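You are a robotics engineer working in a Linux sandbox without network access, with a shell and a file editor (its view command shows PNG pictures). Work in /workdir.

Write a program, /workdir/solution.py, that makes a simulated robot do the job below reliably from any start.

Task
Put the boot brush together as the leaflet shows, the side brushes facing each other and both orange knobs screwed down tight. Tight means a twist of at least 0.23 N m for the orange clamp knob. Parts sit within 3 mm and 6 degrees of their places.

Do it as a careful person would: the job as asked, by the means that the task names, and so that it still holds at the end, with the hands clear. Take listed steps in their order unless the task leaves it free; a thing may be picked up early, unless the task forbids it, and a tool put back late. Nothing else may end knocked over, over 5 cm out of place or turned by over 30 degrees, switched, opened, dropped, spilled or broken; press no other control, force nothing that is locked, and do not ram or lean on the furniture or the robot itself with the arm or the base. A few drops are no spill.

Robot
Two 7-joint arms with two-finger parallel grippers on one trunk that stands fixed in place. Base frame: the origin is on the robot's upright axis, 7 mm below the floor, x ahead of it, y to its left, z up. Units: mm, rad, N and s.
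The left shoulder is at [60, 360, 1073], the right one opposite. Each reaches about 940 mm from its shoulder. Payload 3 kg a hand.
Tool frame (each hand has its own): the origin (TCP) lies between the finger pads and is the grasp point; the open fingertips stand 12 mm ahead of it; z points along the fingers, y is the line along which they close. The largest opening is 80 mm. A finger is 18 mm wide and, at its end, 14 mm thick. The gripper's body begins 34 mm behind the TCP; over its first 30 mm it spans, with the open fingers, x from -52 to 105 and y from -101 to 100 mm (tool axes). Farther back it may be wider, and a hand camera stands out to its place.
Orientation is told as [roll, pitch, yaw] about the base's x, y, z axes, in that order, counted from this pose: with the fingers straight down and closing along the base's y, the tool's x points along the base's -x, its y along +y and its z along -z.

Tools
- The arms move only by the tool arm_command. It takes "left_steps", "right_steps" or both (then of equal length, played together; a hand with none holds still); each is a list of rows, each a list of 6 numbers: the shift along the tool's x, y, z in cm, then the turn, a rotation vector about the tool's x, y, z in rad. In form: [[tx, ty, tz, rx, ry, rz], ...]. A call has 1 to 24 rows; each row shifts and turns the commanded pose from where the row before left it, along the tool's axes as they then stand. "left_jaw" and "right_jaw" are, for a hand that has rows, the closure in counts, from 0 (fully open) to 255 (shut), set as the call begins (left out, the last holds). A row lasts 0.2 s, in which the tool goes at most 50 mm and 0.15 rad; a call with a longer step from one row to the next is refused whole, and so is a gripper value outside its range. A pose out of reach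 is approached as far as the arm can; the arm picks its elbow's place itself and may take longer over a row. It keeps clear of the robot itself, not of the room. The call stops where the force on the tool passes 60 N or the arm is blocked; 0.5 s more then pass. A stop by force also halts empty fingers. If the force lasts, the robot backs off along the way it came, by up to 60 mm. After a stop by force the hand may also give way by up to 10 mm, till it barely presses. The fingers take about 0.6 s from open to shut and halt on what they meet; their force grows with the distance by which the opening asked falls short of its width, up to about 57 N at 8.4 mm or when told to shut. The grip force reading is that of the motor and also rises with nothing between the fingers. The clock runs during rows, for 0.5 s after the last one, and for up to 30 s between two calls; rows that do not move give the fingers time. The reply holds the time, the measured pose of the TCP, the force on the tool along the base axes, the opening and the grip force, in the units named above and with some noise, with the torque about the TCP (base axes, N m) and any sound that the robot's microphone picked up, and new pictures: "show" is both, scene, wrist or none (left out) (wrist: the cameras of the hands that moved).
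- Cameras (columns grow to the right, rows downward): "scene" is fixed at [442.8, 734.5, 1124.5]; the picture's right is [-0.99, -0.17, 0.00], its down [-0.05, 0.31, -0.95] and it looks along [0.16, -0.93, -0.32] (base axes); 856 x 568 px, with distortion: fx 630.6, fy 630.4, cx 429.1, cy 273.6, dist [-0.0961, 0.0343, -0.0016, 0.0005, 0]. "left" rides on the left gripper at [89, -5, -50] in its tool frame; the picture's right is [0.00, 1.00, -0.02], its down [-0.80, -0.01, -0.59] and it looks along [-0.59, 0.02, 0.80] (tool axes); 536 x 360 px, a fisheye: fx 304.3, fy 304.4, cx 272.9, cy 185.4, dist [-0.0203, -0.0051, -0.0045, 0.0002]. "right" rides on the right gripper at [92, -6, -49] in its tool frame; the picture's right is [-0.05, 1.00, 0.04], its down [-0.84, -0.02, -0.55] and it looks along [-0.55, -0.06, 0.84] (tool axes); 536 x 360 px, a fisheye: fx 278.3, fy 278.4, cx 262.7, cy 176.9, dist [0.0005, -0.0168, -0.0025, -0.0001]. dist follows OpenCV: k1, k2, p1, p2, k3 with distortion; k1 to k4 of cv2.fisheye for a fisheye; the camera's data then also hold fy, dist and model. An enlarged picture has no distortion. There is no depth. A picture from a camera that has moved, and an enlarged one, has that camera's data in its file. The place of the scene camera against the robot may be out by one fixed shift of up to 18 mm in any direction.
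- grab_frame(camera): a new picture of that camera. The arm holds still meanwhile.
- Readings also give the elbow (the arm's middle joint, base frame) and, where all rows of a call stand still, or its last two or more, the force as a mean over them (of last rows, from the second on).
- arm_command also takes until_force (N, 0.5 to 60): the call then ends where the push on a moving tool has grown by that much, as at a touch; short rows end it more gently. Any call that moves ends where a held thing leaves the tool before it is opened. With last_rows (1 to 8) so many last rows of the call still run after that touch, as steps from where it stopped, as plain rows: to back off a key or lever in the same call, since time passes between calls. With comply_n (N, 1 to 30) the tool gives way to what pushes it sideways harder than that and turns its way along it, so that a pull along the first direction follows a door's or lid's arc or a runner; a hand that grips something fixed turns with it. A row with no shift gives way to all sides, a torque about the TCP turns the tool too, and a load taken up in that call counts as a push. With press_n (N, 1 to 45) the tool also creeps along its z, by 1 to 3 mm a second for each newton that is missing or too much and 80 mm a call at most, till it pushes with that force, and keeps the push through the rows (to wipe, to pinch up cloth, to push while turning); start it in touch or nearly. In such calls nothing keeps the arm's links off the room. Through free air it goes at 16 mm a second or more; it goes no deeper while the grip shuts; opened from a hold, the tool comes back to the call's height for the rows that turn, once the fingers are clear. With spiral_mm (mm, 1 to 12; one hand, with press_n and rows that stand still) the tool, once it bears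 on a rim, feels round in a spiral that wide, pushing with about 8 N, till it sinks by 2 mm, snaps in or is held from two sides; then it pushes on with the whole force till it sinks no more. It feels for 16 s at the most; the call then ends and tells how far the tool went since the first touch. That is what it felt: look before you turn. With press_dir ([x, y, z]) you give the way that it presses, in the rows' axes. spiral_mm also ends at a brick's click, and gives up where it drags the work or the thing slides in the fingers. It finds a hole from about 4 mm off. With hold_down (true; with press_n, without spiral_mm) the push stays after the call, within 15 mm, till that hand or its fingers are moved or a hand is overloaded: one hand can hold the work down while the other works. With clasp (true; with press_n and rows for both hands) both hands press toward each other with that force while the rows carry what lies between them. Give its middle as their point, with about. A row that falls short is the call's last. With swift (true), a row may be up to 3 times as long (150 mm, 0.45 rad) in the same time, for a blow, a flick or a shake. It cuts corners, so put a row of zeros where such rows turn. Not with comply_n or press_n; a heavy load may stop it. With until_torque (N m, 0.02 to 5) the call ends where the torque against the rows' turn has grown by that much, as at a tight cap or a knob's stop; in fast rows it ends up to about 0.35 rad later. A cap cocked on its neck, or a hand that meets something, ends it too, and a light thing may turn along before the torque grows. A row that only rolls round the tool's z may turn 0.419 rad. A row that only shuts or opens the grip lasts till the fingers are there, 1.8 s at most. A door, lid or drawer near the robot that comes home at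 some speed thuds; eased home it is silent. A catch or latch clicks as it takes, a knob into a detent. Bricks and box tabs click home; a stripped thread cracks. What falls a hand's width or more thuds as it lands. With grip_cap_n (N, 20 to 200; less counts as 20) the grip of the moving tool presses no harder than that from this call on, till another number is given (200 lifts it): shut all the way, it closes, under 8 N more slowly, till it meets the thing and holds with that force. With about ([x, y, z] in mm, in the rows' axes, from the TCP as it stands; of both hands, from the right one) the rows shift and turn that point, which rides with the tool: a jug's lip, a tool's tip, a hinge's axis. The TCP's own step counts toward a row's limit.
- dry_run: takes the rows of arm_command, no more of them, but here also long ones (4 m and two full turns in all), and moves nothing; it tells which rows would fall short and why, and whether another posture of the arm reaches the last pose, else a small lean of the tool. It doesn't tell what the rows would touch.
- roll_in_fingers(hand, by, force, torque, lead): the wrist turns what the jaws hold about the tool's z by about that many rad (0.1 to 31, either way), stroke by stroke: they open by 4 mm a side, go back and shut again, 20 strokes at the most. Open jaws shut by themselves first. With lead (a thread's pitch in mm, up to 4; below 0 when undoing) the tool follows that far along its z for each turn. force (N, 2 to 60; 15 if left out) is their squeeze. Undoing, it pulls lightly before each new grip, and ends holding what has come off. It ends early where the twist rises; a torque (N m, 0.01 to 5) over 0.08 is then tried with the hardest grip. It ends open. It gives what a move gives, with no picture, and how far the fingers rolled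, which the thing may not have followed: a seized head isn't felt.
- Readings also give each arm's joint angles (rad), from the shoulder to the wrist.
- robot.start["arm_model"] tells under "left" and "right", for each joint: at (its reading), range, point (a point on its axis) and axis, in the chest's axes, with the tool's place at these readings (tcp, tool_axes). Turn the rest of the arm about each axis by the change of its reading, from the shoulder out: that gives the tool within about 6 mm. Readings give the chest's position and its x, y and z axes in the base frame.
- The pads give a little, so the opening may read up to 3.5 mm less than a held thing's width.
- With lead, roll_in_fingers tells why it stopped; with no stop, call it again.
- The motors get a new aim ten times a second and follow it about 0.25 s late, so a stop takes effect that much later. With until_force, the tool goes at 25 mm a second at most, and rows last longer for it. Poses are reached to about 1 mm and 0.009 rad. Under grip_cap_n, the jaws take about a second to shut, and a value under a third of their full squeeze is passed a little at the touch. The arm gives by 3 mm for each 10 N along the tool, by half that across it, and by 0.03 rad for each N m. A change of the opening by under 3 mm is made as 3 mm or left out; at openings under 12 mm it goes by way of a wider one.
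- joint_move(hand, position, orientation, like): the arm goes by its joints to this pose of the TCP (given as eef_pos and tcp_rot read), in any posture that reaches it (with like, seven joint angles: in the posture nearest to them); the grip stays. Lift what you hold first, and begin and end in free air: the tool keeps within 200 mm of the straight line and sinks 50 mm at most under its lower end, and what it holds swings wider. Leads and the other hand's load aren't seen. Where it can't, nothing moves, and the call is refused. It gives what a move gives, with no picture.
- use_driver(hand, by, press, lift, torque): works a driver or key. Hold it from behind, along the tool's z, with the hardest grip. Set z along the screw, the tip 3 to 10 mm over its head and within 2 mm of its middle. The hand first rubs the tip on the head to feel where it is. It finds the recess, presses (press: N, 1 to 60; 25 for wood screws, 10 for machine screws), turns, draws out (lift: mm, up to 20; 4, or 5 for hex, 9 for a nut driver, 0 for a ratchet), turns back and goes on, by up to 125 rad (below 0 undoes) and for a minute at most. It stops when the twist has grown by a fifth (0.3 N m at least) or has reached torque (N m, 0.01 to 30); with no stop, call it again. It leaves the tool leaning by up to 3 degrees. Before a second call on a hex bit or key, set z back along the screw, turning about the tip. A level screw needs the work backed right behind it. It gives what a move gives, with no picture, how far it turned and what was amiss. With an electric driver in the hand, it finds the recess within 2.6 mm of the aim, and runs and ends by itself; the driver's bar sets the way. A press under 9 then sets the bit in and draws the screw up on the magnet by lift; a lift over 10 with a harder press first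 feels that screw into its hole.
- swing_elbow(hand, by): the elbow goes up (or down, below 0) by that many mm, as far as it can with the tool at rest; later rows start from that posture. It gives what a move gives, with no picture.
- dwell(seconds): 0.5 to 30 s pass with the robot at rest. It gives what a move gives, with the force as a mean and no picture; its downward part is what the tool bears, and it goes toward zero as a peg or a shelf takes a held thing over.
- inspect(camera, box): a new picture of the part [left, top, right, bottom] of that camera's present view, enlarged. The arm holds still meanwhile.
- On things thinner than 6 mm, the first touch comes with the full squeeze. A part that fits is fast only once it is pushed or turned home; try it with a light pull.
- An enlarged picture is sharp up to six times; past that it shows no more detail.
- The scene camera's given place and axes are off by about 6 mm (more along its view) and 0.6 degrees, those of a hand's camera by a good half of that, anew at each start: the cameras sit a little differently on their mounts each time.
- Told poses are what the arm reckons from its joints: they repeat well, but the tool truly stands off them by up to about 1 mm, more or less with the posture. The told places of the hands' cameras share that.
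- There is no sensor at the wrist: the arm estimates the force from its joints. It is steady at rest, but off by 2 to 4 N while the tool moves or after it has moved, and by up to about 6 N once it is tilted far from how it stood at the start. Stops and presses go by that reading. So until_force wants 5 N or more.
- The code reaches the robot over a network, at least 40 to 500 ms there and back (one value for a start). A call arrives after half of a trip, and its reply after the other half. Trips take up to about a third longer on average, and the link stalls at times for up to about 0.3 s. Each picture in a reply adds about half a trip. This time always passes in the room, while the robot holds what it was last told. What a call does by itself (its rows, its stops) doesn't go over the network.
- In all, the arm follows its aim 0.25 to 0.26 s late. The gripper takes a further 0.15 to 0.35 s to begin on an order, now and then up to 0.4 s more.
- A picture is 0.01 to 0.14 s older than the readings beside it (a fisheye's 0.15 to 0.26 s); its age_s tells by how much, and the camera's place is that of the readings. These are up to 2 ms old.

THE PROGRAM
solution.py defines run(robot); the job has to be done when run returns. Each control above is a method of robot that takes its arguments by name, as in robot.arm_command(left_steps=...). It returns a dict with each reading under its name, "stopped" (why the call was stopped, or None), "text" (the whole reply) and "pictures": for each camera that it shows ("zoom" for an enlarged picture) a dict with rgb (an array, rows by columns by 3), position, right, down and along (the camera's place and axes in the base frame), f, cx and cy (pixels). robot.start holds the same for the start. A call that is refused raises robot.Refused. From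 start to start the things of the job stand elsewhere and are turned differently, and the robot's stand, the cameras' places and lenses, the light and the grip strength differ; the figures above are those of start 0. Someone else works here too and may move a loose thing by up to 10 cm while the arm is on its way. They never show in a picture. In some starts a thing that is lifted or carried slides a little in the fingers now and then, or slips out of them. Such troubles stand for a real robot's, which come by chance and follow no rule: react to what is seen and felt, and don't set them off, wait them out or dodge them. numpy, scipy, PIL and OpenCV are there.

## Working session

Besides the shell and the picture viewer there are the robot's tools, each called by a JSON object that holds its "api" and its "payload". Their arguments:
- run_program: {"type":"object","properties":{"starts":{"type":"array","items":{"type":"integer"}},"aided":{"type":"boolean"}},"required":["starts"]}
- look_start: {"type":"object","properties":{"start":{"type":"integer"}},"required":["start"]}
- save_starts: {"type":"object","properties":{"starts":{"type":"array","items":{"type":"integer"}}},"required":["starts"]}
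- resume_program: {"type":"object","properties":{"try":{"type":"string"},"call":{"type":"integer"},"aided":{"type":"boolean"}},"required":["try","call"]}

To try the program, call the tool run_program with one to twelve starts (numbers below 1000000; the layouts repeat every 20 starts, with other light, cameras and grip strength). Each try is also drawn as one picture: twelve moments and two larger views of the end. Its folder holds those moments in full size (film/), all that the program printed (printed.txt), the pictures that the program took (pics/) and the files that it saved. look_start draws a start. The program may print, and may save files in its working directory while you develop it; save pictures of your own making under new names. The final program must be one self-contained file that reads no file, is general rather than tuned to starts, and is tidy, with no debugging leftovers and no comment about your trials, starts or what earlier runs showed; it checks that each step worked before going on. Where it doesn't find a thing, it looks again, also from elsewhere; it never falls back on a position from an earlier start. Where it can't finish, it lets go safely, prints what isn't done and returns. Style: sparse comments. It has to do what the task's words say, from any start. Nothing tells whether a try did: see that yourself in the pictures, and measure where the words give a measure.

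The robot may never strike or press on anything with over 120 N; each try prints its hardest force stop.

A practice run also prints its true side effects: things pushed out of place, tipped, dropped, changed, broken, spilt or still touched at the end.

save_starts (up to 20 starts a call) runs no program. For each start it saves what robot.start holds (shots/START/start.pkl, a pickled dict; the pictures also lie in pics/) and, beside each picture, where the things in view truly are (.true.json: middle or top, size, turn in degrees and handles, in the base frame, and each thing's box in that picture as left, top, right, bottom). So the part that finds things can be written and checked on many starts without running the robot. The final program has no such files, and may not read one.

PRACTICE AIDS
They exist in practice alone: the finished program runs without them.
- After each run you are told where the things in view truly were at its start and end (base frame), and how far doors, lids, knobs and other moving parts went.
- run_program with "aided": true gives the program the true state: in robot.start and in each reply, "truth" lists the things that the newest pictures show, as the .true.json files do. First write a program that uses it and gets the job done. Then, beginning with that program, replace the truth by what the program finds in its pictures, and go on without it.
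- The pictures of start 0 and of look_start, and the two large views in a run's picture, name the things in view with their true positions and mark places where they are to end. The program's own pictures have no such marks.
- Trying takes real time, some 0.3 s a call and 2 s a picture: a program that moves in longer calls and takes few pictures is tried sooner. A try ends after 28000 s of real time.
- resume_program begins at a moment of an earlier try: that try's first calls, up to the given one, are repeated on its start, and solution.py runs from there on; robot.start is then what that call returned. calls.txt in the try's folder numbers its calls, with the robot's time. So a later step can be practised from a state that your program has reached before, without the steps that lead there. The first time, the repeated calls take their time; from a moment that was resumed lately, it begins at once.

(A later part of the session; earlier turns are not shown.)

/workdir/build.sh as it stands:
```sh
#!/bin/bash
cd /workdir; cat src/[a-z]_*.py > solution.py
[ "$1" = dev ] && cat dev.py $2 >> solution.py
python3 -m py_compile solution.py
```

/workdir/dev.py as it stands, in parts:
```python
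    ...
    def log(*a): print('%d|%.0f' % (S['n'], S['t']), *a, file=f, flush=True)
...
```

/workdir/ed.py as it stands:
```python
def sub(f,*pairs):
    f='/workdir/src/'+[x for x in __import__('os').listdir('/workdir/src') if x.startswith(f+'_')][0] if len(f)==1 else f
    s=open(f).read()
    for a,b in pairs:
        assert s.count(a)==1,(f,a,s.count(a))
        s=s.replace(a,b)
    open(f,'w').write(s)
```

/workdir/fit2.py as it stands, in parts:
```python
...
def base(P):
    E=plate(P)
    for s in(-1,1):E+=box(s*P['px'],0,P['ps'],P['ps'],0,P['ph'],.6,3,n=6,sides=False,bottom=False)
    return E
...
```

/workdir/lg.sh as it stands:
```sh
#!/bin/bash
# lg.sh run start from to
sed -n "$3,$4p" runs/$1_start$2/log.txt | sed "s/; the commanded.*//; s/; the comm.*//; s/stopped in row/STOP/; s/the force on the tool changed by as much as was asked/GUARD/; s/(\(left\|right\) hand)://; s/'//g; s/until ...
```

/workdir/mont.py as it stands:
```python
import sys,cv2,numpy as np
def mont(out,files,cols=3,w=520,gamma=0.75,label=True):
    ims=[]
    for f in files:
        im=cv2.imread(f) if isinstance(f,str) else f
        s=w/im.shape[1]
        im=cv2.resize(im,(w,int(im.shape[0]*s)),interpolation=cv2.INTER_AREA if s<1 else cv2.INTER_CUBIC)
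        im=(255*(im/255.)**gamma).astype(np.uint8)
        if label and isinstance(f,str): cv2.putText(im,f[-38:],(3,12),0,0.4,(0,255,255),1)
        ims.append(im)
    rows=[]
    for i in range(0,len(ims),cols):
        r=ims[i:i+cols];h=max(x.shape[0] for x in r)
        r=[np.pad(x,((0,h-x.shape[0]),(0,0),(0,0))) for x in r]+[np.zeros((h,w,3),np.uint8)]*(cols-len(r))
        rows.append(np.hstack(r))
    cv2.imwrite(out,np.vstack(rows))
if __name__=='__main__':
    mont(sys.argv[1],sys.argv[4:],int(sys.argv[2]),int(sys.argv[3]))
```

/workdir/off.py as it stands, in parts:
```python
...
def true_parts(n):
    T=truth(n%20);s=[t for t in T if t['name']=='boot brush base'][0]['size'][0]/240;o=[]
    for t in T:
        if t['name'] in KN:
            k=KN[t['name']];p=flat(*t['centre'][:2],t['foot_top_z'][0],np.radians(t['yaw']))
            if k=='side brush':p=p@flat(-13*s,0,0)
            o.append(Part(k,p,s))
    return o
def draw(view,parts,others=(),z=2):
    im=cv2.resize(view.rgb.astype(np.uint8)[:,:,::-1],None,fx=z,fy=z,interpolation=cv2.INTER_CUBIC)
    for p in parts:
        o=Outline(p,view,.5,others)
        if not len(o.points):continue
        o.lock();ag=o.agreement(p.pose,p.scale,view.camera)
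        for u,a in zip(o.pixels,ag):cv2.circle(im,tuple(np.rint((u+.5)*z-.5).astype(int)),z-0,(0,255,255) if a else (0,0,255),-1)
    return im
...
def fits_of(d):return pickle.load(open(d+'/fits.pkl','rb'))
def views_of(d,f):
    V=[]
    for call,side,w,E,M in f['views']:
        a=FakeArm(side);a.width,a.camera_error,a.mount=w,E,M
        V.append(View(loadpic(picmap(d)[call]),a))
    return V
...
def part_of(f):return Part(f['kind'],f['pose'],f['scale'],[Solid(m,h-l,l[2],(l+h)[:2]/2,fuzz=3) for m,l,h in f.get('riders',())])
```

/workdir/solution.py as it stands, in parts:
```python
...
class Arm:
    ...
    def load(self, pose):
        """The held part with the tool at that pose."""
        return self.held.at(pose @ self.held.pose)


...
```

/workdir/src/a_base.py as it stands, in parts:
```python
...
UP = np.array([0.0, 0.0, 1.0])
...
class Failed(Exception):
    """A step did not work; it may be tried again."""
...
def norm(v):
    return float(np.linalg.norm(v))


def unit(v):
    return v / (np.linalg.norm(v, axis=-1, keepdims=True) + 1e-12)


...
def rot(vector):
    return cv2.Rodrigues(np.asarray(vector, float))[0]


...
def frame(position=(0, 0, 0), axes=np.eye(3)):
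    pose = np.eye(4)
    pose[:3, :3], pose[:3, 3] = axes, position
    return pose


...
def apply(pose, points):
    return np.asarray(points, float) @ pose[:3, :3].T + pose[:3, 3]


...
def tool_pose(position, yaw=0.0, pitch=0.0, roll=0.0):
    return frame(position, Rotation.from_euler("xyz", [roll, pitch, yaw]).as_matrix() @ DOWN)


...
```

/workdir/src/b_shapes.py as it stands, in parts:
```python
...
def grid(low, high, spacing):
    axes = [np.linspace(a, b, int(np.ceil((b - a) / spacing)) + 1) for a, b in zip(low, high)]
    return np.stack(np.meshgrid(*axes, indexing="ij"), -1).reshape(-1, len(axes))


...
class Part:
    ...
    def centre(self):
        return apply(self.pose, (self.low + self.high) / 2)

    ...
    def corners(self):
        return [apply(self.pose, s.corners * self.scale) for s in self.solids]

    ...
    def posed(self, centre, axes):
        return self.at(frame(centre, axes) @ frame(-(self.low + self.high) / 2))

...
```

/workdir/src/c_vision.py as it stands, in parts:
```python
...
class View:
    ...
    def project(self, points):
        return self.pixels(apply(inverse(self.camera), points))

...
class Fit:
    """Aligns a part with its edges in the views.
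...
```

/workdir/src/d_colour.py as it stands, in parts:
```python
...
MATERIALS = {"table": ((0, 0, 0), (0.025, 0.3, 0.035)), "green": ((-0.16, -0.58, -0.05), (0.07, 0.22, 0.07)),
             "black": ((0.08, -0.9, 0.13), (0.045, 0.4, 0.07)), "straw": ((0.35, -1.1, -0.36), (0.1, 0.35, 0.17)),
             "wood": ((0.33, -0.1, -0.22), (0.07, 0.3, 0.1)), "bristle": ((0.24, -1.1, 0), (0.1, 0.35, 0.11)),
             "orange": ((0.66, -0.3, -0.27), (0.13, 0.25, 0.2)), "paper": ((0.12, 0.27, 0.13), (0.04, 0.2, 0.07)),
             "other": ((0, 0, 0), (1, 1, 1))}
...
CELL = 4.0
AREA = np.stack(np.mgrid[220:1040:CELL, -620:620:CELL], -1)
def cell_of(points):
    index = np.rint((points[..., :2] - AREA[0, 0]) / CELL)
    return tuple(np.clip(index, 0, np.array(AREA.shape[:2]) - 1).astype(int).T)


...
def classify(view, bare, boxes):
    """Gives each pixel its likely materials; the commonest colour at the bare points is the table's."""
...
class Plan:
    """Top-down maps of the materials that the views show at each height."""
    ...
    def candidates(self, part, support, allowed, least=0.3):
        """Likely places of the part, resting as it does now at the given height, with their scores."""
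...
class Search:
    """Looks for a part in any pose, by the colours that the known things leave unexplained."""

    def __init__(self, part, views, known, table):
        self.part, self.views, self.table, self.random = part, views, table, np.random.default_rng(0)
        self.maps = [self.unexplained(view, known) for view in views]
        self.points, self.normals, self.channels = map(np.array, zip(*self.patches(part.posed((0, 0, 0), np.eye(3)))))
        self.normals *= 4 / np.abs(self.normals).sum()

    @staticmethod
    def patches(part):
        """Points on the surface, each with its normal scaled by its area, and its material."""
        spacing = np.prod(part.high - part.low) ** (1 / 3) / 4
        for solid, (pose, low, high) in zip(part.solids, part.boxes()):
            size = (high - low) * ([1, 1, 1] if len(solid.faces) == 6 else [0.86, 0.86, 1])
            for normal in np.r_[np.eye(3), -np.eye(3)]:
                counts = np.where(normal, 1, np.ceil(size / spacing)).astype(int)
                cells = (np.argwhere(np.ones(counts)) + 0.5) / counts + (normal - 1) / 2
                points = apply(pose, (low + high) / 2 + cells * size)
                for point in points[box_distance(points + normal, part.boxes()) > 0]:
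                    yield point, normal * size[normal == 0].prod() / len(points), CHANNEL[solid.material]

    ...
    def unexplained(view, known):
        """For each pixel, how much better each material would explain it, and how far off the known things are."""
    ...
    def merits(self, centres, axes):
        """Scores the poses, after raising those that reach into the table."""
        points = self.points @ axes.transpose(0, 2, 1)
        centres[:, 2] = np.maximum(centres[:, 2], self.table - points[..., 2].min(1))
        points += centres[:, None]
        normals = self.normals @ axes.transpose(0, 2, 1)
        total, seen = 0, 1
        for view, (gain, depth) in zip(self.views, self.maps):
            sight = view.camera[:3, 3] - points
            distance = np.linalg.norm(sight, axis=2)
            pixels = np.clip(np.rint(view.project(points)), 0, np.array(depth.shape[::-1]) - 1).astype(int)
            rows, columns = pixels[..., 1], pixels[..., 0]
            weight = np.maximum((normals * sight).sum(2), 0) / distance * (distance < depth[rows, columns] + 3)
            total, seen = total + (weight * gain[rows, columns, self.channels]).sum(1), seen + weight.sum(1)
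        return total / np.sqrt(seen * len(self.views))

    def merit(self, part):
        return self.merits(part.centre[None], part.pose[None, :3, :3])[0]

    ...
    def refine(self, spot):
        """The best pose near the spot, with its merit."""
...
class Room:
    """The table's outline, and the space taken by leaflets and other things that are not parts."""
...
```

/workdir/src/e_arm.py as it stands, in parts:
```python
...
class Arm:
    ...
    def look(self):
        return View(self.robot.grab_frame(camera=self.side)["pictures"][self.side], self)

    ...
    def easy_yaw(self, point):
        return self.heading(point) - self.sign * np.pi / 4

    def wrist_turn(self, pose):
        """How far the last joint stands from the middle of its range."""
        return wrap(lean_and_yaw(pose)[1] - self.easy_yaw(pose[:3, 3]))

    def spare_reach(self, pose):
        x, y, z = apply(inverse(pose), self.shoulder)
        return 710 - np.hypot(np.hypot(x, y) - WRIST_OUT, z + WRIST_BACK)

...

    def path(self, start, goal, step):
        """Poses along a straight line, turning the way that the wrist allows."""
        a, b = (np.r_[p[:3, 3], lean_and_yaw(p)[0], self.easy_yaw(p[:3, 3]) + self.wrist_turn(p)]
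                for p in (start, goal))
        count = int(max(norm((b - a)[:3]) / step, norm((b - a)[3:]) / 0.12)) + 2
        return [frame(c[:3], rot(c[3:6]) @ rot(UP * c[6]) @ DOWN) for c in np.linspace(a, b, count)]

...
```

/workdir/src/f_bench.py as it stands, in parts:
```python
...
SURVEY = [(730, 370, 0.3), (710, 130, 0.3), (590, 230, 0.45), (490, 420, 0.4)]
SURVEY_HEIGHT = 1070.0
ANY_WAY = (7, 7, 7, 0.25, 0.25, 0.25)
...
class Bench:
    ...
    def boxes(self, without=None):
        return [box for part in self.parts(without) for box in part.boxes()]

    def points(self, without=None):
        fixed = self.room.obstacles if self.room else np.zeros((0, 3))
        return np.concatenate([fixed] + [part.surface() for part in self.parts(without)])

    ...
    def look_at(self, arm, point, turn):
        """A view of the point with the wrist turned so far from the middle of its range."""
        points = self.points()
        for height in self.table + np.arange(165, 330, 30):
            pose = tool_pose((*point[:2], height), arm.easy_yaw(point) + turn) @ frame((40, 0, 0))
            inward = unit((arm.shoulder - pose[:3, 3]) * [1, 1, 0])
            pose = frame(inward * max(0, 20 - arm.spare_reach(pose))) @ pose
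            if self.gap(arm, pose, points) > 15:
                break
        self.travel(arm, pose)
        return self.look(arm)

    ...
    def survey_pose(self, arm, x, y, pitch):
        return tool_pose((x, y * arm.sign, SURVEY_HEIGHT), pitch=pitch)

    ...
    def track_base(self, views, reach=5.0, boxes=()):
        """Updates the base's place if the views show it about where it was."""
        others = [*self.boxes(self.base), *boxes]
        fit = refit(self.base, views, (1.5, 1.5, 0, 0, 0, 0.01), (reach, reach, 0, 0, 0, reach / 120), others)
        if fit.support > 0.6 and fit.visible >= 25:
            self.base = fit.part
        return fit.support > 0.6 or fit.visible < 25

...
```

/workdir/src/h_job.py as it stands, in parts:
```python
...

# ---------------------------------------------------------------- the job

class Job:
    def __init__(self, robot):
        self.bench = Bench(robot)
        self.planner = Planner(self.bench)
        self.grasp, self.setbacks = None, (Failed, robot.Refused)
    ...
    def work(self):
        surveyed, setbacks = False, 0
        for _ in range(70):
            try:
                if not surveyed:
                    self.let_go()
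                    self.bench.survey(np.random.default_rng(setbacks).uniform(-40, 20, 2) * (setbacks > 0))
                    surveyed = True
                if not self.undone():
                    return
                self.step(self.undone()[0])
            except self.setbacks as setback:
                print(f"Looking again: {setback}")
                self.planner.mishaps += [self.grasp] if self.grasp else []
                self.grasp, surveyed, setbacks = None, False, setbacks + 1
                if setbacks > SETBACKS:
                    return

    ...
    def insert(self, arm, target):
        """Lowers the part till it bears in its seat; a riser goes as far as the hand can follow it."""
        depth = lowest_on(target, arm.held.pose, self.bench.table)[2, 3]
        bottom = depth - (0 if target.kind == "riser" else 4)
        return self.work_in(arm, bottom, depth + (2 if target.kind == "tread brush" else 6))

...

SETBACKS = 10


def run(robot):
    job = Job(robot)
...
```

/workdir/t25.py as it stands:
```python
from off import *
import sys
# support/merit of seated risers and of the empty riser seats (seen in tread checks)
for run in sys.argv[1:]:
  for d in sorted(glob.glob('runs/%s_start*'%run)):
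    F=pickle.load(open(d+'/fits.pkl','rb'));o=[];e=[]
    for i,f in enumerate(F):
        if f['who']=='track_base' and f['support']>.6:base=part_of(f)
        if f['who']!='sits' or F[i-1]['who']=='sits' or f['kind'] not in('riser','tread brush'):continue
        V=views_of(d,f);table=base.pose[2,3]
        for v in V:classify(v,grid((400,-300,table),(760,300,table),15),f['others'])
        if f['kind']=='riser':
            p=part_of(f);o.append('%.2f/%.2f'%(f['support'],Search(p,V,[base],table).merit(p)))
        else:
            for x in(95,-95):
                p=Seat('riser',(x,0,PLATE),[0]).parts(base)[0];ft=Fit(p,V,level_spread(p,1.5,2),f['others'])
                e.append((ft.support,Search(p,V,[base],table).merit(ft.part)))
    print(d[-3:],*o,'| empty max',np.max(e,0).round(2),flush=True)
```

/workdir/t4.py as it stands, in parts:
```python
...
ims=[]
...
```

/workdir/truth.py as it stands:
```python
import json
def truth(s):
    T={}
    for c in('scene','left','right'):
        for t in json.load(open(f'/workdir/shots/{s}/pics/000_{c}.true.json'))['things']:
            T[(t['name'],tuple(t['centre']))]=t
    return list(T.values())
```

```bash
cd /workdir && ./lg.sh 036 118 689 701 170 | grep fit; cat > t26.py <<'EOF'
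from off import *
import sys
d='runs/%s_start%s'%tuple(sys.argv[1:3]);f=fits_of(d)[int(sys.argv[3])];p=part_of(f);ims=[];R=int(sys.argv[4]) if len(sys.argv)>4 else 70
for v in views_of(d,f):
    im=cv2.copyMakeBorder(draw(v,[p],f['others'],3),600,600,600,600,0);x,y=np.rint(v.project(p.centre[None])[0]*3+600).astype(int)
    ims.append(im[y-3*R:y+3*R,x-3*R:x+3*R])
mont('tmp/a.png',ims,4 if len(ims)>3 else 3,380)
EOF
n=$(sed -n 699p runs/036_start118/log.txt | grep -o "fit#[0-9]*" | cut -c5-); echo $n; python3 t26.py 036 118 $n
```

```text
411|815 fit#180 hunt knob sup 0.66 n 157 d [1.5 -1.7 4.1 9.1 -1.2 -5.2] [727.9 6.2 782.7] y92.2 t7.0 ERR [12.9 1. 4.8] -7.8 tilt 90
411|815 fit#181 hunt knob sup 0.00 n 0 d [0. 0 0 0 0 0.] [634.7 -9.1 747.5] y27.7 t176.7 ERR [-79.8 -14.2 -46.6] 17.7 tilt 90
411|815 fit#182 hunt knob sup 0.79 n 71 d [-7.9 -6.2 -13.5 7.7 29.1 -2.1] [550.8 -183.6 728.1] y177.6 t58.8 ERR [2.5 -6.5 -6.6] 4.6
411|815 fit#183 hunt knob sup 0.18 n 62 d [2.4 3.2 4.3 -12.9 -5.1 7.8] [365.1 -265.3 830.8] y149.7 t165.7 ERR [-178.4 -90. 83.9] 21.7
411|815 fit#184 hunt knob sup 0.28 n 226 d [-0.4 -3. 0.3 4.1 11.5 -3.9] [824.5 -123.2 847.2] y-139.7 t76.8 ERR [116.5 -133.4 63.1] -14.7 tilt 90
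417|835 fit#185 examine knob sup 0.45 n 42 d [-1.4 -0.2 4.9 16.9 7.1 -9.7] [725.7 8.2 787.9] y81.1 t17.5 ERR [11.5 0.8 9.7] -18.9 tilt 90
417|835 fit#186 examine knob sup 0.59 n 44 d [2.9 3.9 4.1 14.7 20.9 -28.9] [713.6 3.9 782.2] y85.1 t58.7 ERR [6.4 0.5 0.5] -14.9 tilt 90
185
```

View /workdir/tmp/a.png

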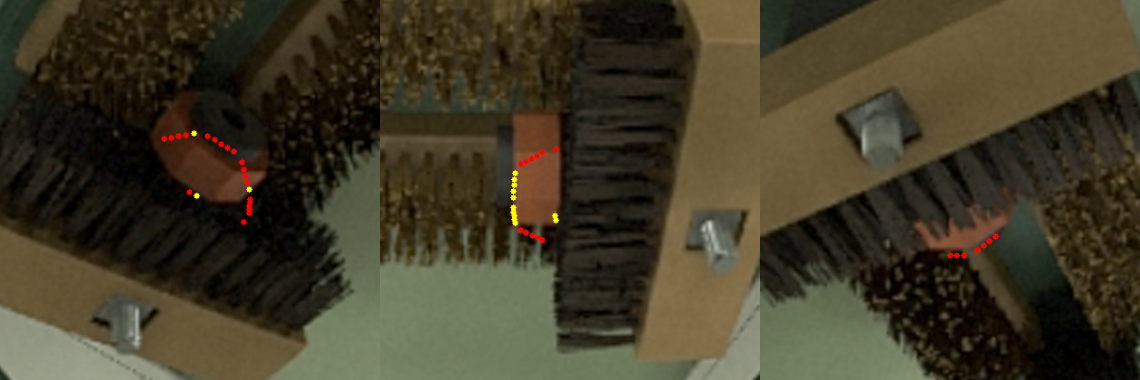

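```bash
cd /workdir && python3 - <<'EOF'
from ed import sub
sub('e',('''    def path(self, start, goal, step):''','''    def drawn_in(self, pose, margin):
        """The pose, shifted toward the shoulder if it leaves less spare reach than that."""
        inward = unit((self.shoulder - pose[:3, 3]) * [1, 1, 0])
        return frame(inward * max(0, margin - self.spare_reach(pose))) @ pose

    def path(self, start, goal, step):'''))
sub('f',('''            pose = tool_pose((*point[:2], height), arm.easy_yaw(point) + turn) @ frame((40, 0, 0))
            inward = unit((arm.shoulder - pose[:3, 3]) * [1, 1, 0])
            pose = frame(inward * max(0, 20 - arm.spare_reach(pose))) @ pose
''','''            pose = arm.drawn_in(tool_pose((*point[:2], height), arm.easy_yaw(point) + turn) @ frame((40, 0, 0)), 20)
'''),
('return tool_pose((x, y * arm.sign, SURVEY_HEIGHT), pitch=pitch)','return arm.drawn_in(tool_pose((x, y * arm.sign, SURVEY_HEIGHT), pitch=pitch), 20)'))
sub('h',('''

SETBACKS = 10
''',''),('''# ---------------------------------------------------------------- the job

''','''# ---------------------------------------------------------------- the job

MOST_SETBACKS = 25


'''),('setbacks > SETBACKS','setbacks > MOST_SETBACKS'))
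EOF
tail -15 src/h_job.py; ./lg.sh 036 110 419 430; python3 - <<'EOF'
import sys;sys.path.insert(0,'/workdir')
from off import *
a=Arm.__new__(Arm);a.sign=1;a.shoulder=np.array([60,360,1073.])
for x,y,p in SURVEY:print(a.spare_reach(tool_pose((x,y,SURVEY_HEIGHT),pitch=p)))
print(np.random.default_rng(10).uniform(-40, 20, 2))
EOF
```

```text
    def withdraw(self):
        try:
            self.let_go()
            for arm in self.bench.arms:
                self.bench.park(arm)
        except self.setbacks as setback:
            print(f"The arms are not parked: {setback}")


def run(robot):
    job = Job(robot)
    job.work()
    job.withdraw()
    if job.undone():
        print("Not fitted: " + ", ".join(job.undone()))
235|547 > let_go
235|547 > survey 
236|556 cmd l 24 [516.0 352.5 1041.1] [-0.187 0.271 -0.618] F [-0.1 -0.2 0.5] Tz 0.38 w 79.9 
237|558 cmd l 6 [490.1 420.4 1070.9] [-0.002 0.401 0.0] F [-0.3 1.4 0.4] Tz 0.32 w 79.9 
238|561 cmd r 7 [747.4 -342.6 1070.7] [-0.004 0.3 0.0] F [-0.2 2.3 -1.7] Tz 0.13 w 80.1 
240|565 cmd r 7 [725.9 -102.9 1069.7] [0.002 0.295 0.0] F [1.2 0.6 -0.3] Tz 0.09 w 80.1 
242|569 cmd r 5 [608.1 -202.2 1070.6] [0.002 0.45 0.0] F [2.3 1.6 -2.3] Tz 0.04 w 80.1 
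244|572 cmd r 6 [507.5 -392.7 1070.1] [0.0 0.398 0.002] F [2.0 2.3 -1.0] Tz 0.07 w 80.1 
246|575 cmd l 7 [747.5 342.5 1068.8] [0.003 0.302 -0.004] F [0.6 0.8 -0.2] Tz 0.34 w 79.9 
248|579 cmd l 7 [725.9 109.5 1070.3] [-0.002 0.298 -0.003] F [0.5 1.3 0.3] Tz 0.43 w 79.9 
248|579 ! FAILED survey the left arm fell short of its goal
248|579 > withdraw
26.213611564323628
11.682510673656566
113.80543874322086
223.6074110537299
[ 17.36010258 -27.5390914 ]
```

```bash
cd /workdir && sed -i 's/SURVEY_HEIGHT), pitch=pitch), 20)/SURVEY_HEIGHT), pitch=pitch), 10)/' src/f_bench.py && ./build.sh && wc solution.py && python3 -m pyflakes solution.py
```

```text
 1745  9541 82720 solution.py
python3.13: No module named pyflakes
```

{"api": "run_program", "payload": {"starts": [300,301,302]}}

```text
start 300: the program ran to its end; ended at 1154 s after 639 calls; force stops 0; side effects: none; picture: runs/037_start300/film.png
truly, at the start (base frame, mm): boot brush base middle [710.0, 14.0, 794.0], turned -10.0 degrees; flat tread brush middle [418.0, -134.0, 766.0], turned 88.0 degrees; black riser middle [612.0, -140.0, 768.0], turned -179.0 degrees; dark side brush middle [492.0, 99.0, 762.0], turned 97.0 degrees; flat tread brush middle [483.0, -203.0, 766.0], turned 76.0 degrees; black riser middle [747.0, -145.0, 768.0], turned -32.0 degrees; dark side brush middle [692.0, -247.0, 762.0], turned -1.0 degrees; orange clamp knob middle [497.0, 247.0, 755.0], turned -51.0 degrees; orange clamp knob middle [481.0, -33.0, 755.0], turned -58.0 degrees; silver stud middle [587.0, 364.0, 769.0], turned -84.0 degrees; red heel stud middle [582.0, 409.0, 772.0], turned -84.0 degrees; long stud block middle [580.0, 431.0, 756.0], turned -84.0 degrees; silver stud middle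 [578.0, 453.0, 769.0], turned -84.0 degrees; silver stud middle [573.0, 498.0, 769.0], turned -84.0 degrees
truly, at the end (base frame, mm): boot brush base middle [677.0, -2.0, 794.0], turned -6.0 degrees; flat tread brush middle [680.0, 29.0, 778.0], turned 174.0 degrees; black riser middle [767.0, -12.0, 779.0], turned -6.0 degrees; dark side brush middle [755.0, -10.0, 815.0], turned 174.0 degrees; flat tread brush middle [674.0, -33.0, 778.0], turned 174.0 degrees; black riser middle [587.0, 7.0, 779.0], turned -5.0 degrees; dark side brush middle [600.0, 6.0, 815.0], turned -6.0 degrees; orange clamp knob middle [587.0, 8.0, 838.0], turned -82.0 degrees; orange clamp knob middle [767.0, -11.0, 838.0], turned 59.0 degrees; red heel stud middle [582.0, 409.0, 772.0], turned -84.0 degrees; silver stud middle [578.0, 453.0, 769.0], turned -84.0 degrees; silver stud middle [587.0, 364.0, 769.0], turned -84.0 degrees; silver stud middle [573.0, 498.0, 769.0], turned -84.0 degrees; long stud block middle [580.0, 431.0, 756.0], turned -84.0 degrees; short stud block middle [527.0, 614.0, 756.0], turned -112.0 degrees
truly, parts that move: light switch rocker turns from -7 (shut) to 7 (open) degrees: 7 at the start, 7 to 7 on the way, 7 at the end
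Looking again: the riser slipped out of the fingers
Looking again: the riser slipped out of the fingers
Looking again: the riser slipped out of the fingers

start 301: the program ran to its end; ended at 934 s after 495 calls; force stops 0; side effects: none; picture: runs/037_start301/film.png
truly, at the start (base frame, mm): boot brush base middle [634.0, 96.0, 794.0], turned 46.0 degrees; flat tread brush middle [399.0, 194.0, 764.0], turned 156.0 degrees; black riser middle [457.0, 288.0, 766.0], turned 9.0 degrees; dark side brush middle [619.0, 366.0, 761.0], turned -130.0 degrees; flat tread brush middle [503.0, -160.0, 764.0], turned 78.0 degrees; black riser middle [428.0, -91.0, 766.0], turned 175.0 degrees; dark side brush middle [671.0, -105.0, 761.0], turned 73.0 degrees; orange clamp knob middle [431.0, 383.0, 753.0], turned -151.0 degrees; orange clamp knob middle [396.0, -204.0, 753.0], turned 162.0 degrees
truly, at the end (base frame, mm): boot brush base middle [633.0, 96.0, 794.0], turned 47.0 degrees; flat tread brush middle [609.0, 119.0, 776.0], turned 47.0 degrees; black riser middle [697.0, 165.0, 778.0], turned 46.0 degrees; dark side brush middle [688.0, 156.0, 815.0], turned -133.0 degrees; flat tread brush middle [658.0, 74.0, 776.0], turned 47.0 degrees; black riser middle [569.0, 28.0, 778.0], turned 47.0 degrees; dark side brush middle [578.0, 37.0, 815.0], turned 47.0 degrees; orange clamp knob middle [698.0, 165.0, 839.0], turned -71.0 degrees; orange clamp knob middle [569.0, 28.0, 839.0], turned 75.0 degrees; silver stud middle [449.0, 516.0, 767.0], turned -38.0 degrees; long stud block middle [396.0, 558.0, 754.0], turned -38.0 degrees
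Looking again: the riser is not where it was
Looking again: the base is not where it was

start 302: the program ran to its end; ended at 1036 s after 484 calls; force stops 0; side effects: none; picture: runs/037_start302/film.png
truly, at the start (base frame, mm): boot brush base middle [641.0, -8.0, 790.0], turned -53.0 degrees; flat tread brush middle [470.0, 47.0, 761.0], turned 72.0 degrees; black riser middle [561.0, 278.0, 763.0], turned 149.0 degrees; dark side brush middle [476.0, -82.0, 757.0], turned -113.0 degrees; flat tread brush middle [649.0, 206.0, 761.0], turned 11.0 degrees; black riser middle [387.0, -3.0, 763.0], turned 126.0 degrees; dark side brush middle [679.0, -203.0, 757.0], turned -100.0 degrees; orange clamp knob middle [428.0, 302.0, 750.0], turned 148.0 degrees; orange clamp knob middle [562.0, -186.0, 750.0], turned 154.0 degrees; boot brush leaflet middle [861.0, 118.0, 878.0], turned -84.0 degrees; silver stud middle [434.0, 386.0, 763.0], turned -111.0 degrees; red heel stud middle [450.0, 428.0, 766.0], turned -111.0 degrees; silver stud middle [466.0, 470.0, 763.0], turned -111.0 degrees; long stud block middle [458.0, 449.0, 750.0], turned -111.0 degrees; silver stud middle [481.0, 513.0, 763.0], turned -111.0 degrees
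truly, at the end (base frame, mm): boot brush base middle [640.0, -7.0, 790.0], turned -53.0 degrees; flat tread brush middle [666.0, 12.0, 773.0], turned 127.0 degrees; black riser middle [697.0, -82.0, 774.0], turned 127.0 degrees; dark side brush middle [591.0, 58.0, 812.0], turned -53.0 degrees; flat tread brush middle [614.0, -28.0, 773.0], turned 127.0 degrees; black riser middle [584.0, 68.0, 774.0], turned 127.0 degrees; dark side brush middle [690.0, -72.0, 812.0], turned 127.0 degrees; orange clamp knob middle [583.0, 68.0, 836.0], turned 112.0 degrees; orange clamp knob middle [697.0, -82.0, 836.0], turned -155.0 degrees; red heel stud middle [450.0, 428.0, 766.0], turned -111.0 degrees; silver stud middle [466.0, 470.0, 763.0], turned -111.0 degrees; silver stud middle [434.0, 386.0, 763.0], turned -111.0 degrees; silver stud middle [481.0, 513.0, 763.0], turned -111.0 degrees; long stud block middle [458.0, 449.0, 750.0], turned -111.0 degrees; short stud block middle [361.0, 663.0, 763.0], turned -75.0 degrees
Looking again: the riser slipped out of the fingers
```

```bash
cd /workdir && cp solution.py tmp/solution_v1.py; cat runs/037_start301/printed.txt; head -c 600 runs/037_start301/calls.txt; echo; python3 - <<'EOF'
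import glob,json,os
d='runs/037_start301'
P=sorted((f for f in glob.glob(d+'/pics/*.json') if 'true' not in f),key=lambda f:int(os.path.basename(f).split('_')[0]))
print(' '.join('%s:%d'%(os.path.basename(f)[:5],json.load(open(f))['position'][2]) for f in P))
EOF
```

```text
Looking again: the riser is not where it was
Looking again: the base is not where it was
1 0.1 s grab_frame
2 0.2 s grab_frame
3 2.5 s arm_command
4 4.1 s arm_command
5 4.2 s grab_frame
6 6.5 s arm_command
7 6.6 s grab_frame
8 8.3 s arm_command
9 8.4 s grab_frame
10 10.5 s arm_command
11 10.6 s grab_frame
12 12.7 s arm_command
13 12.8 s grab_frame
14 14.9 s arm_command
15 15.0 s grab_frame
16 16.8 s arm_command
17 16.9 s grab_frame
18 18.9 s arm_command
19 19.0 s grab_frame
20 24.1 s arm_command
21 24.2 s grab_frame
22 28.8 s arm_command
23 28.9 s grab_frame
24 33.4 s arm_command
25 33.5 s grab_frame
26 39.0 s arm_command
27 40.6 s arm_command
28 44.2 s arm_command
29 44.3 s grab_
000_l:1164 000_s:1219 000_r:1074 001_r:1074 002_l:1164 005_r:1143 008_r:1143 010_r:1153 012_r:1150 015_l:1142 017_l:1143 019_l:1152 022_l:1149 025_l:958 027_l:959 030_l:959 036_r:960 038_r:960 041_r:960 052_r:955 060_l:871 072_l:848 080_l:951 083_l:958 089_r:872 100_r:849 115_r:953 117_r:958 123_l:875 133_l:944 142_l:951 144_l:956 150_r:875 156_r:1144 158_r:1144 160_r:1153 162_r:1150 165_l:1142 167_l:1142 170_l:1152 172_l:1149 175_r:958 177_r:958 179_r:958 184_r:875 194_r:947 202_r:952 204_r:958 208_r:872 218_r:929 227_r:953 229_r:958 235_l:872 244_l:927 253_l:952 255_l:957 261_r:873 271_r:925 370_r:954 372_r:958 377_l:848 395_l:873 404_l:924 493_l:951 495_l:955 499_r:1143 501_r:1143 503_r:1153 505_r:1151 508_l:1142 510_l:1142 512_l:1152 514_l:1150 516_l:956 518_l:956 521_l:956 525_l:940 545_l:952 547_l:958
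```

```bash
cd /workdir && python3 - <<'EOF'
from off import *
import collections
R=collections.defaultdict(list)
for d in sorted(glob.glob('runs/03[456]_start*')):
    F=pickle.load(open(d+'/fits.pkl','rb'))
    for i,f in enumerate(F[:-2]):
        if f['who']=='track_base' and F[i+1]['who']=='track_base':
            if F[i+2]['who']=='sits':R['seat '+F[i+2]['kind']].append(f['support'])
            elif F[i-1]['who']=='check_hold':
                if f['support']>0:R['line '+F[i-1]['kind']].append(f['support'])
            elif len(f['views'])>4:R['survey'].append(f['support'])
        if f['who'] in('approach','check_hold','sits') and F[i-1]['who']!=f['who']:R[f['who']+' '+f['kind']].append(f['support'])
for k in sorted(R):print(k,len(R[k]),np.sort(R[k])[:7].round(2),'med %.2f'%np.median(R[k]))
mont('tmp/a.png',[cv2.imread('runs/037_start301/pics/%s_left.png'%n) for n in('493','495')],2,700)
EOF
```

```text
approach knob 30 [0.   0.74 0.84 0.98 1.   1.   1.  ] med 1.00
approach riser 33 [0.11 0.73 0.74 0.76 0.77 0.87 0.87] med 0.94
approach side brush 31 [0.8  0.9  0.91 0.91 0.91 0.92 0.94] med 0.94
approach tread brush 40 [0.   0.   0.   0.   0.24 0.67 0.67] med 1.00
check_hold knob 29 [0.94 0.95 0.95 0.95 0.97 1.   1.  ] med 1.00
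check_hold riser 31 [0.57 0.6  0.63 0.64 0.67 0.67 0.68] med 0.71
check_hold side brush 30 [0.75 0.76 0.77 0.78 0.78 0.8  0.81] med 0.89
check_hold tread brush 30 [1. 1. 1. 1. 1. 1. 1.] med 1.00
line knob 26 [0.62 0.83 0.92 0.93 0.93 0.93 0.97] med 1.00
line riser 31 [0.7  0.8  0.84 0.85 0.86 0.88 0.91] med 1.00
line side brush 30 [0.68 0.7  0.77 0.82 0.84 0.84 0.85] med 0.95
line tread brush 28 [0.72 0.78 0.8  0.81 0.82 0.88 0.91] med 0.98
seat knob 27 [0.29 0.32 0.76 0.78 0.8  0.8  0.85] med 0.97
seat riser 29 [0.61 0.75 0.81 0.83 0.83 0.87 0.88] med 0.96
seat side brush 28 [0.69 0.78 0.79 0.82 0.88 0.9  0.92] med 0.98
seat tread brush 30 [0.69 0.7  0.75 0.85 0.85 0.88 0.9 ] med 0.95
sits knob 14 [0.79 0.84 0.88 0.9  0.92 0.94 0.96] med 0.96
sits riser 29 [0.31 0.53 0.54 0.58 0.6  0.62 0.63] med 0.79
sits side brush 28 [0.77 0.81 0.82 0.85 0.85 0.86 0.86] med 0.96
sits tread brush 30 [0.75 0.94 0.97 1.   1.   1.   1.  ] med 1.00
survey 33 [0.8  0.82 0.82 0.83 0.83 0.84 0.87] med 0.91
```

View /workdir/tmp/a.png

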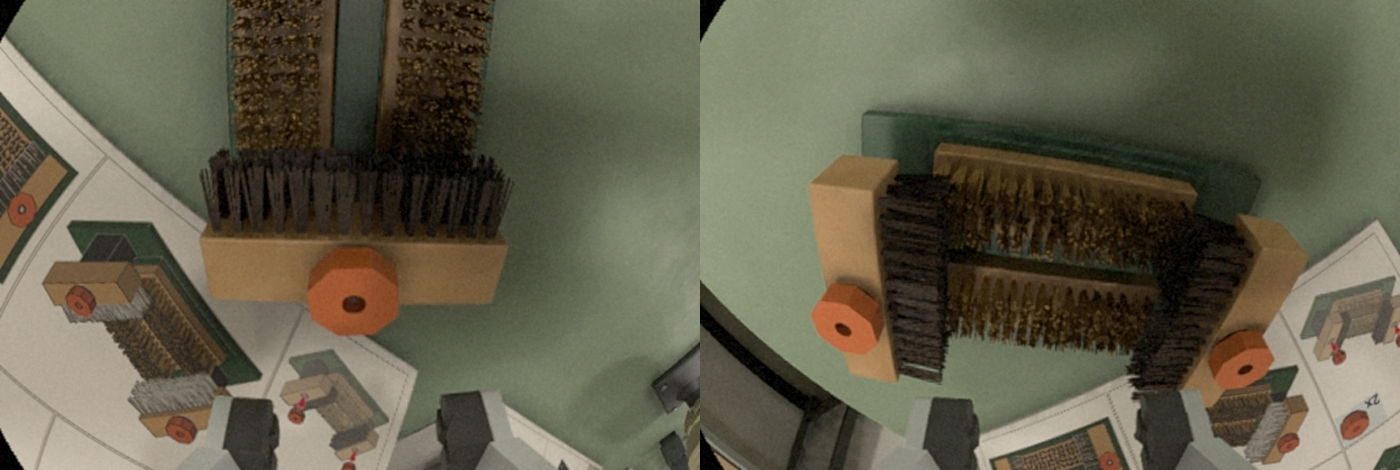

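```bash
cd /workdir && python3 - <<'EOF'
from ed import sub
sub('h',('''        """Follows the base in two new views, as the work may have shifted it."""
        bench, turn = self.bench, arm.wrist_turn(arm.pose)
        views = [bench.look(arm), bench.look_at(arm, bench.base.centre, turn - np.copysign(1.3, turn))]
        loads = [box for view in views if arm.held for box in arm.load(view.tool).boxes(2)]
        if not bench.track_base(views, 15, [*boxes, *loads]):
            raise Failed("the base is not where it was")
        return views
''','''        """Follows the base in new views from several sides, as the work may have shifted it."""
        bench, turn = self.bench, arm.wrist_turn(arm.pose)
        views = [bench.look(arm)]
        for swivel in (1.3, 2.4):
            views.append(bench.look_at(arm, bench.base.centre, turn - np.copysign(swivel, turn)))
            loads = [box for view in views if arm.held for box in arm.load(view.tool).boxes(2)]
            if bench.track_base(views[-2:], 15, [*boxes, *loads]):
                return views
        raise Failed("the base is not where it was")
'''))
EOF
cat > t27.py <<'EOF'
from off import *
d='runs/036_start118';FF=fits_of(d)
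for i,f in enumerate(FF[:186]):
    if f['who']=='track_base' and f['support']>.6:base=part_of(f)
table=base.pose[2,3];f=FF[185];V=views_of(d,f);W=views_of(d,FF[180])
for v in V+W:classify(v,grid((400,-300,table),(760,300,table),15),f['others'])
t=min(f['truth'],key=lambda t:-t['centre'][2]);print(t)
k=part_of(f);S=Search(k,V,[base],table);S2=Search(k,V+W,[base],table)
for a in(0,.2,.4,.6):
    p=k.posed(t['centre'],rot(UP*np.radians(10))@rot([0,-np.pi/2,0])@rot(UP*a));ft=Fit(p,V,ANY_WAY,f['others']);print(a,ft.support,ft.visible,ft.part.centre-t['centre'],S.merit(ft.part),S2.merit(ft.part),Fit(ft.part,W,ANY_WAY,f['others']).support)
for s in(S,S2):
  for _ in range(3):
    m,g=s.refine(k.centre);ft=Fit(g,V,ANY_WAY,f['others']);print('%.2f'%m,(g.centre-t['centre']).round(),g.pose[:3,2].round(1),ft.support,(ft.part.centre-t['centre']).round())
pal=np.array([[120,160,120],[0,90,0],[0,0,0],[200,200,0],[230,190,130],[90,60,90],[255,90,0],[255,255,255],[0,0,255]])
mont('tmp/a.png',[(v.materials@pal)[:,:,::-1].astype(np.uint8) for v in V],3,500)
EOF
python3 t27.py
```

```text
{'name': 'orange clamp knob', 'centre': [714.0, 5.0, 786.0], 'size': [33.0, 33.0, 16.0], 'yaw': -80.0, 'tilt': 90, 'foot_top_z': [763.0, 809.0]}
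0 0.7777777777777778 81 [3.88924011 0.39210555 0.43835987] -0.09880693118838046 -0.164206613533134 0.7161572052401747
0.2 0.71875 64 [4.2254119  0.55383991 0.53783184] -0.09467178653889734 -0.16203953064515306 0.7209302325581395
0.4 0.647887323943662 71 [4.49161103 1.13125108 1.29637988] -0.0793464686702442 -0.1304593051223617 0.6284153005464481
0.6 0.6440677966101694 59 [4.76922399 0.96547086 1.1397854 ] -0.0677173053731935 -0.11192345928426459 0.5948717948717949
0.27 [ 3. -4. -3.] [0.4 0.6 0.6] 0.5238095238095238 [6. 2. 1.]
0.27 [ 2. -1.  1.] [0.4 0.6 0.7] 0.52 [7. 2. 4.]
0.27 [ 5. -8. -4.] [0.3 0.7 0.6] 0.42857142857142855 [11. -3.  5.]
0.40 [11.  2.  0.] [-0.   0.3  1. ] 0.35555555555555557 [13. -1.  2.]
0.40 [10.  2. -1.] [0.  0.3 1. ] 0.47619047619047616 [12. -2.  4.]
0.40 [12.  3.  2.] [-0.2  0.3  0.9] 0.48148148148148145 [10.  5.  7.]
```

View /workdir/tmp/a.png

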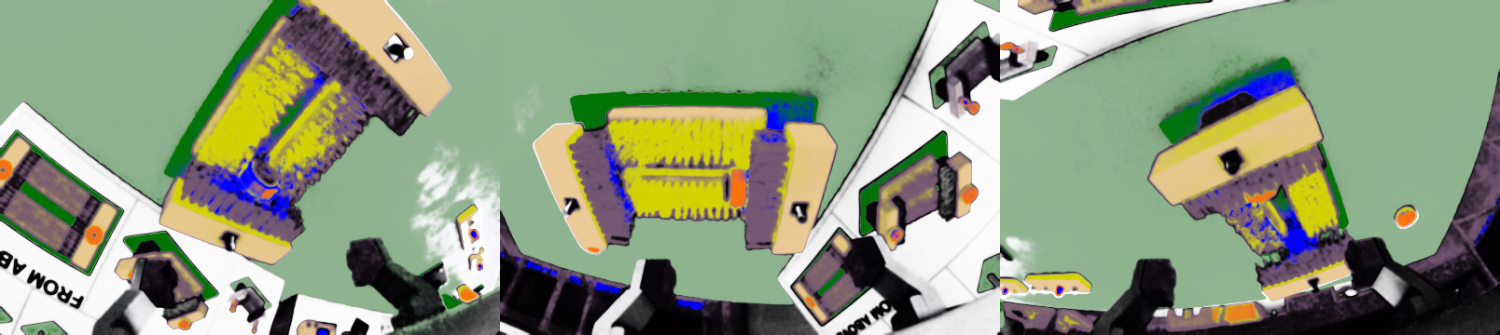

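```bash
cd /workdir && sed -i 's|rot(\[0,-np.pi/2,0\])|rot([0,np.pi/2,0])|' t27.py && cat >> t27.py <<'EOF'
p=k.posed(t['centre'],rot(UP*np.radians(10))@rot([0,np.pi/2,0]))
for v in V+W[:4]:
    logs = np.log(cv2.GaussianBlur(v.rgb, (0, 0), 1.3) + 6);T = logs - logs[..., 1:2] * np.float32([1, 0, 1])
    T-=np.median(T[v.materials[...,0]>.9],0);m=np.zeros(T.shape[:2],np.uint8)
    cv2.fillConvexPoly(m,cv2.convexHull(np.int32(v.project(p.corners()[0]))),1);X=T[(cv2.erode(m,np.ones((3,3)))>0)&(T[...,0]>.42)]
    if len(X):print(len(X),*np.percentile(X,[10,50,90],axis=0).T.round(2))
EOF
python3 t27.py
```

```text
{'name': 'orange clamp knob', 'centre': [714.0, 5.0, 786.0], 'size': [33.0, 33.0, 16.0], 'yaw': -80.0, 'tilt': 90, 'foot_top_z': [763.0, 809.0]}
0 1.0 57 [-0.7368426  -0.4983957   0.29357756] -0.05831170572389638 -0.1107977976383935 0.5561797752808989
0.2 0.9387755102040817 49 [-0.6789979  -0.00805581  0.72324349] -0.048577306538757366 -0.10570382784578432 0.6892655367231638
0.4 0.98 50 [-0.80032224 -0.29666239  0.37538376] -0.04968866776624055 -0.10603758292549972 0.5586854460093896
0.6 1.0 56 [-0.78178594 -0.29613044  0.31729842] -0.051236437856344116 -0.10300035275700983 0.6086956521739131
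0.27 [ 3. -4. -3.] [0.4 0.6 0.6] 0.5238095238095238 [6. 2. 1.]
0.27 [ 2. -1.  1.] [0.4 0.6 0.7] 0.52 [7. 2. 4.]
0.27 [ 5. -8. -4.] [0.3 0.7 0.6] 0.42857142857142855 [11. -3.  5.]
0.40 [11.  2.  0.] [-0.   0.3  1. ] 0.35555555555555557 [13. -1.  2.]
0.40 [10.  2. -1.] [0.  0.3 1. ] 0.47619047619047616 [12. -2.  4.]
0.40 [12.  3.  2.] [-0.2  0.3  0.9] 0.48148148148148145 [10.  5.  7.]
769 [0.65 0.73 0.82] [-1.92 -1.47 -1.09] [-0.33 -0.21 -0.09]
633 [0.66 0.73 0.75] [-0.96 -0.72 -0.58] [-0.26 -0.2  -0.12]
248 [0.45 0.57 0.67] [-1.14 -0.83 -0.62] [-0.11 -0.04  0.01]
152 [0.56 0.69 0.76] [-1.76 -1.09 -0.62] [-0.36 -0.23 -0.09]
235 [0.54 0.65 0.75] [-1.3  -0.78 -0.51] [-0.49 -0.16 -0.03]
173 [0.52 0.7  0.76] [-1.71 -1.23 -0.84] [-0.51 -0.26 -0.11]
125 [0.53 0.72 0.78] [-1.93 -1.47 -0.99] [-0.5  -0.34 -0.1 ]
```

```bash
cd /workdir && cat > t28.py <<'EOF'
from off import *
import sys
for d in sys.argv[1:]:
    FF=pickle.load(open(d+'/fits.pkl','rb'));D=[f for f in FF if f['who']=='discover'];V=views_of(d,D[0]);base=part_of([f for f in FF if f['who']=='measure_base'][-1]);table=base.pose[2,3]
    T=[p for p in true_parts(int(d.split('start')[1])) if p.kind=='knob'];o=[]
    for M in(((0.66, -0.3, -0.27), (0.13, 0.25, 0.2)),((0.68,-0.6,-0.25),(0.12,0.55,0.18))):
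        MATERIALS['orange']=M
        for v in V:classify(v,grid((400,-300,table),(760,300,table),15),())
        room=Room(V,table,[base]);G=Plan(V).candidates(Part('knob',np.eye(4),base.scale),table,ndimage.binary_dilation(room.top,iterations=3),.15)
        o.append(' '.join('%.2f%s'%(s,'' if min(norm((g.centre-p.centre)[:2]) for p in T)<15 else 'F') for s,g in G))
    print(d[-3:],' | '.join(o),flush=True)
EOF
python3 t28.py runs/035_start20* runs/034* > tmp/x1.txt & python3 t28.py runs/035_start21*; wait; cat tmp/x1.txt
python3 - <<'EOF'
from ed import sub
sub('d',('((0.66, -0.3, -0.27), (0.13, 0.25, 0.2))','((0.68, -0.6, -0.25), (0.12, 0.55, 0.18))'))
EOF
python3 t27.py | head -11
```

```text
210 0.63 0.61 0.25F | 0.58 0.57 0.21F
211 0.78 0.76 0.22F | 0.76 0.73 0.21F
212 0.81 0.70 0.23F | 0.78 0.70 0.22F
213 0.73 0.70 0.22F | 0.70 0.68 0.21F
214 0.71 0.71 0.18F | 0.70 0.68 0.18F
216 0.77 0.65 0.21F 0.20F | 0.74 0.61 0.21F 0.19F
203 0.72 0.66 0.18F | 0.69 0.63 0.17F
204 0.79 0.79 0.33F 0.28F | 0.77 0.76 0.31F 0.27F
207 0.77 0.76 0.22F | 0.74 0.74 0.22F 0.19F
208 0.82 0.75 0.19F | 0.81 0.73 0.18F
t15 0.80 0.78 0.24F 0.23F 0.17F 0.15F | 0.79 0.76 0.25F 0.23F 0.20F
t19 0.75 0.73 0.27F | 0.74 0.71 0.27F
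{'name': 'orange clamp knob', 'centre': [714.0, 5.0, 786.0], 'size': [33.0, 33.0, 16.0], 'yaw': -80.0, 'tilt': 90, 'foot_top_z': [763.0, 809.0]}
0 1.0 57 [-0.7368426  -0.4983957   0.29357756] 0.08265543778325754 0.0831375505014315 0.5561797752808989
0.2 0.9387755102040817 49 [-0.6789979  -0.00805581  0.72324349] 0.08679163801091117 0.08728802795979983 0.6892655367231638
0.4 0.98 50 [-0.80032224 -0.29666239  0.37538376] 0.08452205541309492 0.08248478097652821 0.5586854460093896
0.6 1.0 56 [-0.78178594 -0.29613044  0.31729842] 0.07603869524630932 0.08164600924402858 0.6086956521739131
0.46 [7. 2. 3.] [ 0. -0.  1.] 0.37777777777777777 [12. -2.  4.]
0.46 [9. 2. 4.] [-0.2  0.2  1. ] 0.5227272727272727 [11.  1.  7.]
0.47 [8. 1. 4.] [-0.1 -0.1  1. ] 0.47619047619047616 [12.  3.  8.]
0.60 [11.  3.  2.] [-0.3  0.   1. ] 0.3958333333333333 [11.  4.  7.]
0.60 [11.  2.  4.] [-0.4 -0.1  0.9] 0.38636363636363635 [12. -1.  5.]
0.60 [10.  2.  2.] [-0.2  0.1  1. ] 0.36363636363636365 [12. -0.  2.]
```

```bash
cd /workdir && python3 - <<'EOF'
from ed import sub
sub('d',('''        self.maps = [self.unexplained(view, known) for view in views]
''','''        self.maps = [self.unexplained(view, known) for view in views]
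        self.taken = np.zeros((*AREA.shape[:2], 40), bool)
        for pose, low, high in (box for thing in known for box in thing.boxes(-3) if (box[1] < box[2]).all()):
            self.taken[self.voxel(apply(pose, grid(low, high, 2.5)))] = True
'''),
('''    @staticmethod
    def patches(part):''','''    def voxel(self, points):
        return *cell_of(points), np.clip(np.rint((points[:, 2] - self.table) / CELL), 0, 39).astype(int)

    @staticmethod
    def patches(part):'''),
('''        """Scores the poses, after raising those that reach into the table."""''','''        """Scores the poses, after raising those that reach into the table; reaching into other things costs."""'''),
('''        return total / np.sqrt(seen * len(self.views))
''','''        overlap = self.taken[self.voxel(points.reshape(-1, 3))].reshape(len(points), -1).mean(1)
        return total / np.sqrt(seen * len(self.views)) - 2 * np.maximum(overlap - 0.05, 0)
'''),
('''        for solid, (pose, low, high) in zip(part.solids, part.boxes()):
            size''','''        for solid, (pose, low, high) in zip(part.solids, part.boxes()):
            if solid.material == "collar":
                continue
            size'''))
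EOF
python3 t27.py | head -11; python3 t25.py 034
```

```text
{'name': 'orange clamp knob', 'centre': [714.0, 5.0, 786.0], 'size': [33.0, 33.0, 16.0], 'yaw': -80.0, 'tilt': 90, 'foot_top_z': [763.0, 809.0]}
0 1.0 57 [-0.7368426  -0.4983957   0.29357756] 0.11321149645668685 0.1604102574616762 0.5561797752808989
0.2 0.9387755102040817 49 [-0.6789979  -0.00805581  0.72324349] 0.11563985834262473 0.16755035690518022 0.6892655367231638
0.4 0.98 50 [-0.80032224 -0.29666239  0.37538376] 0.10397239038648508 0.1527567449504672 0.5586854460093896
0.6 1.0 56 [-0.78178594 -0.29613044  0.31729842] 0.0977546530850752 0.15183483663516356 0.6086956521739131
0.44 [  9.  -1. -11.] [-0.  -0.1  1. ] 0.36363636363636365 [14. -7.  0.]
0.45 [ 1. -2. -2.] [0.5 0.3 0.8] 0.2903225806451613 [ 2.  0. -1.]
0.44 [-1. -0. -3.] [0.4 0.3 0.8] 0.27419354838709675 [5. 1. 0.]
0.59 [ 6.  2. -8.] [0.3 0.1 0.9] 0.5365853658536586 [ 6.  2. -1.]
0.57 [ 6.  2. -9.] [0.2 0.2 1. ] 0.4489795918367347 [12. -0.  2.]
0.59 [ 5.  3. -8.] [0.4 0.1 0.9] 0.4358974358974359 [ 5.  6. -9.]
t15 0.78/0.16 0.53/0.26 | empty max [ 0.21 -0.26]
t19 0.79/0.24 0.82/0.26 | empty max [ 0.24 -0.33]
```

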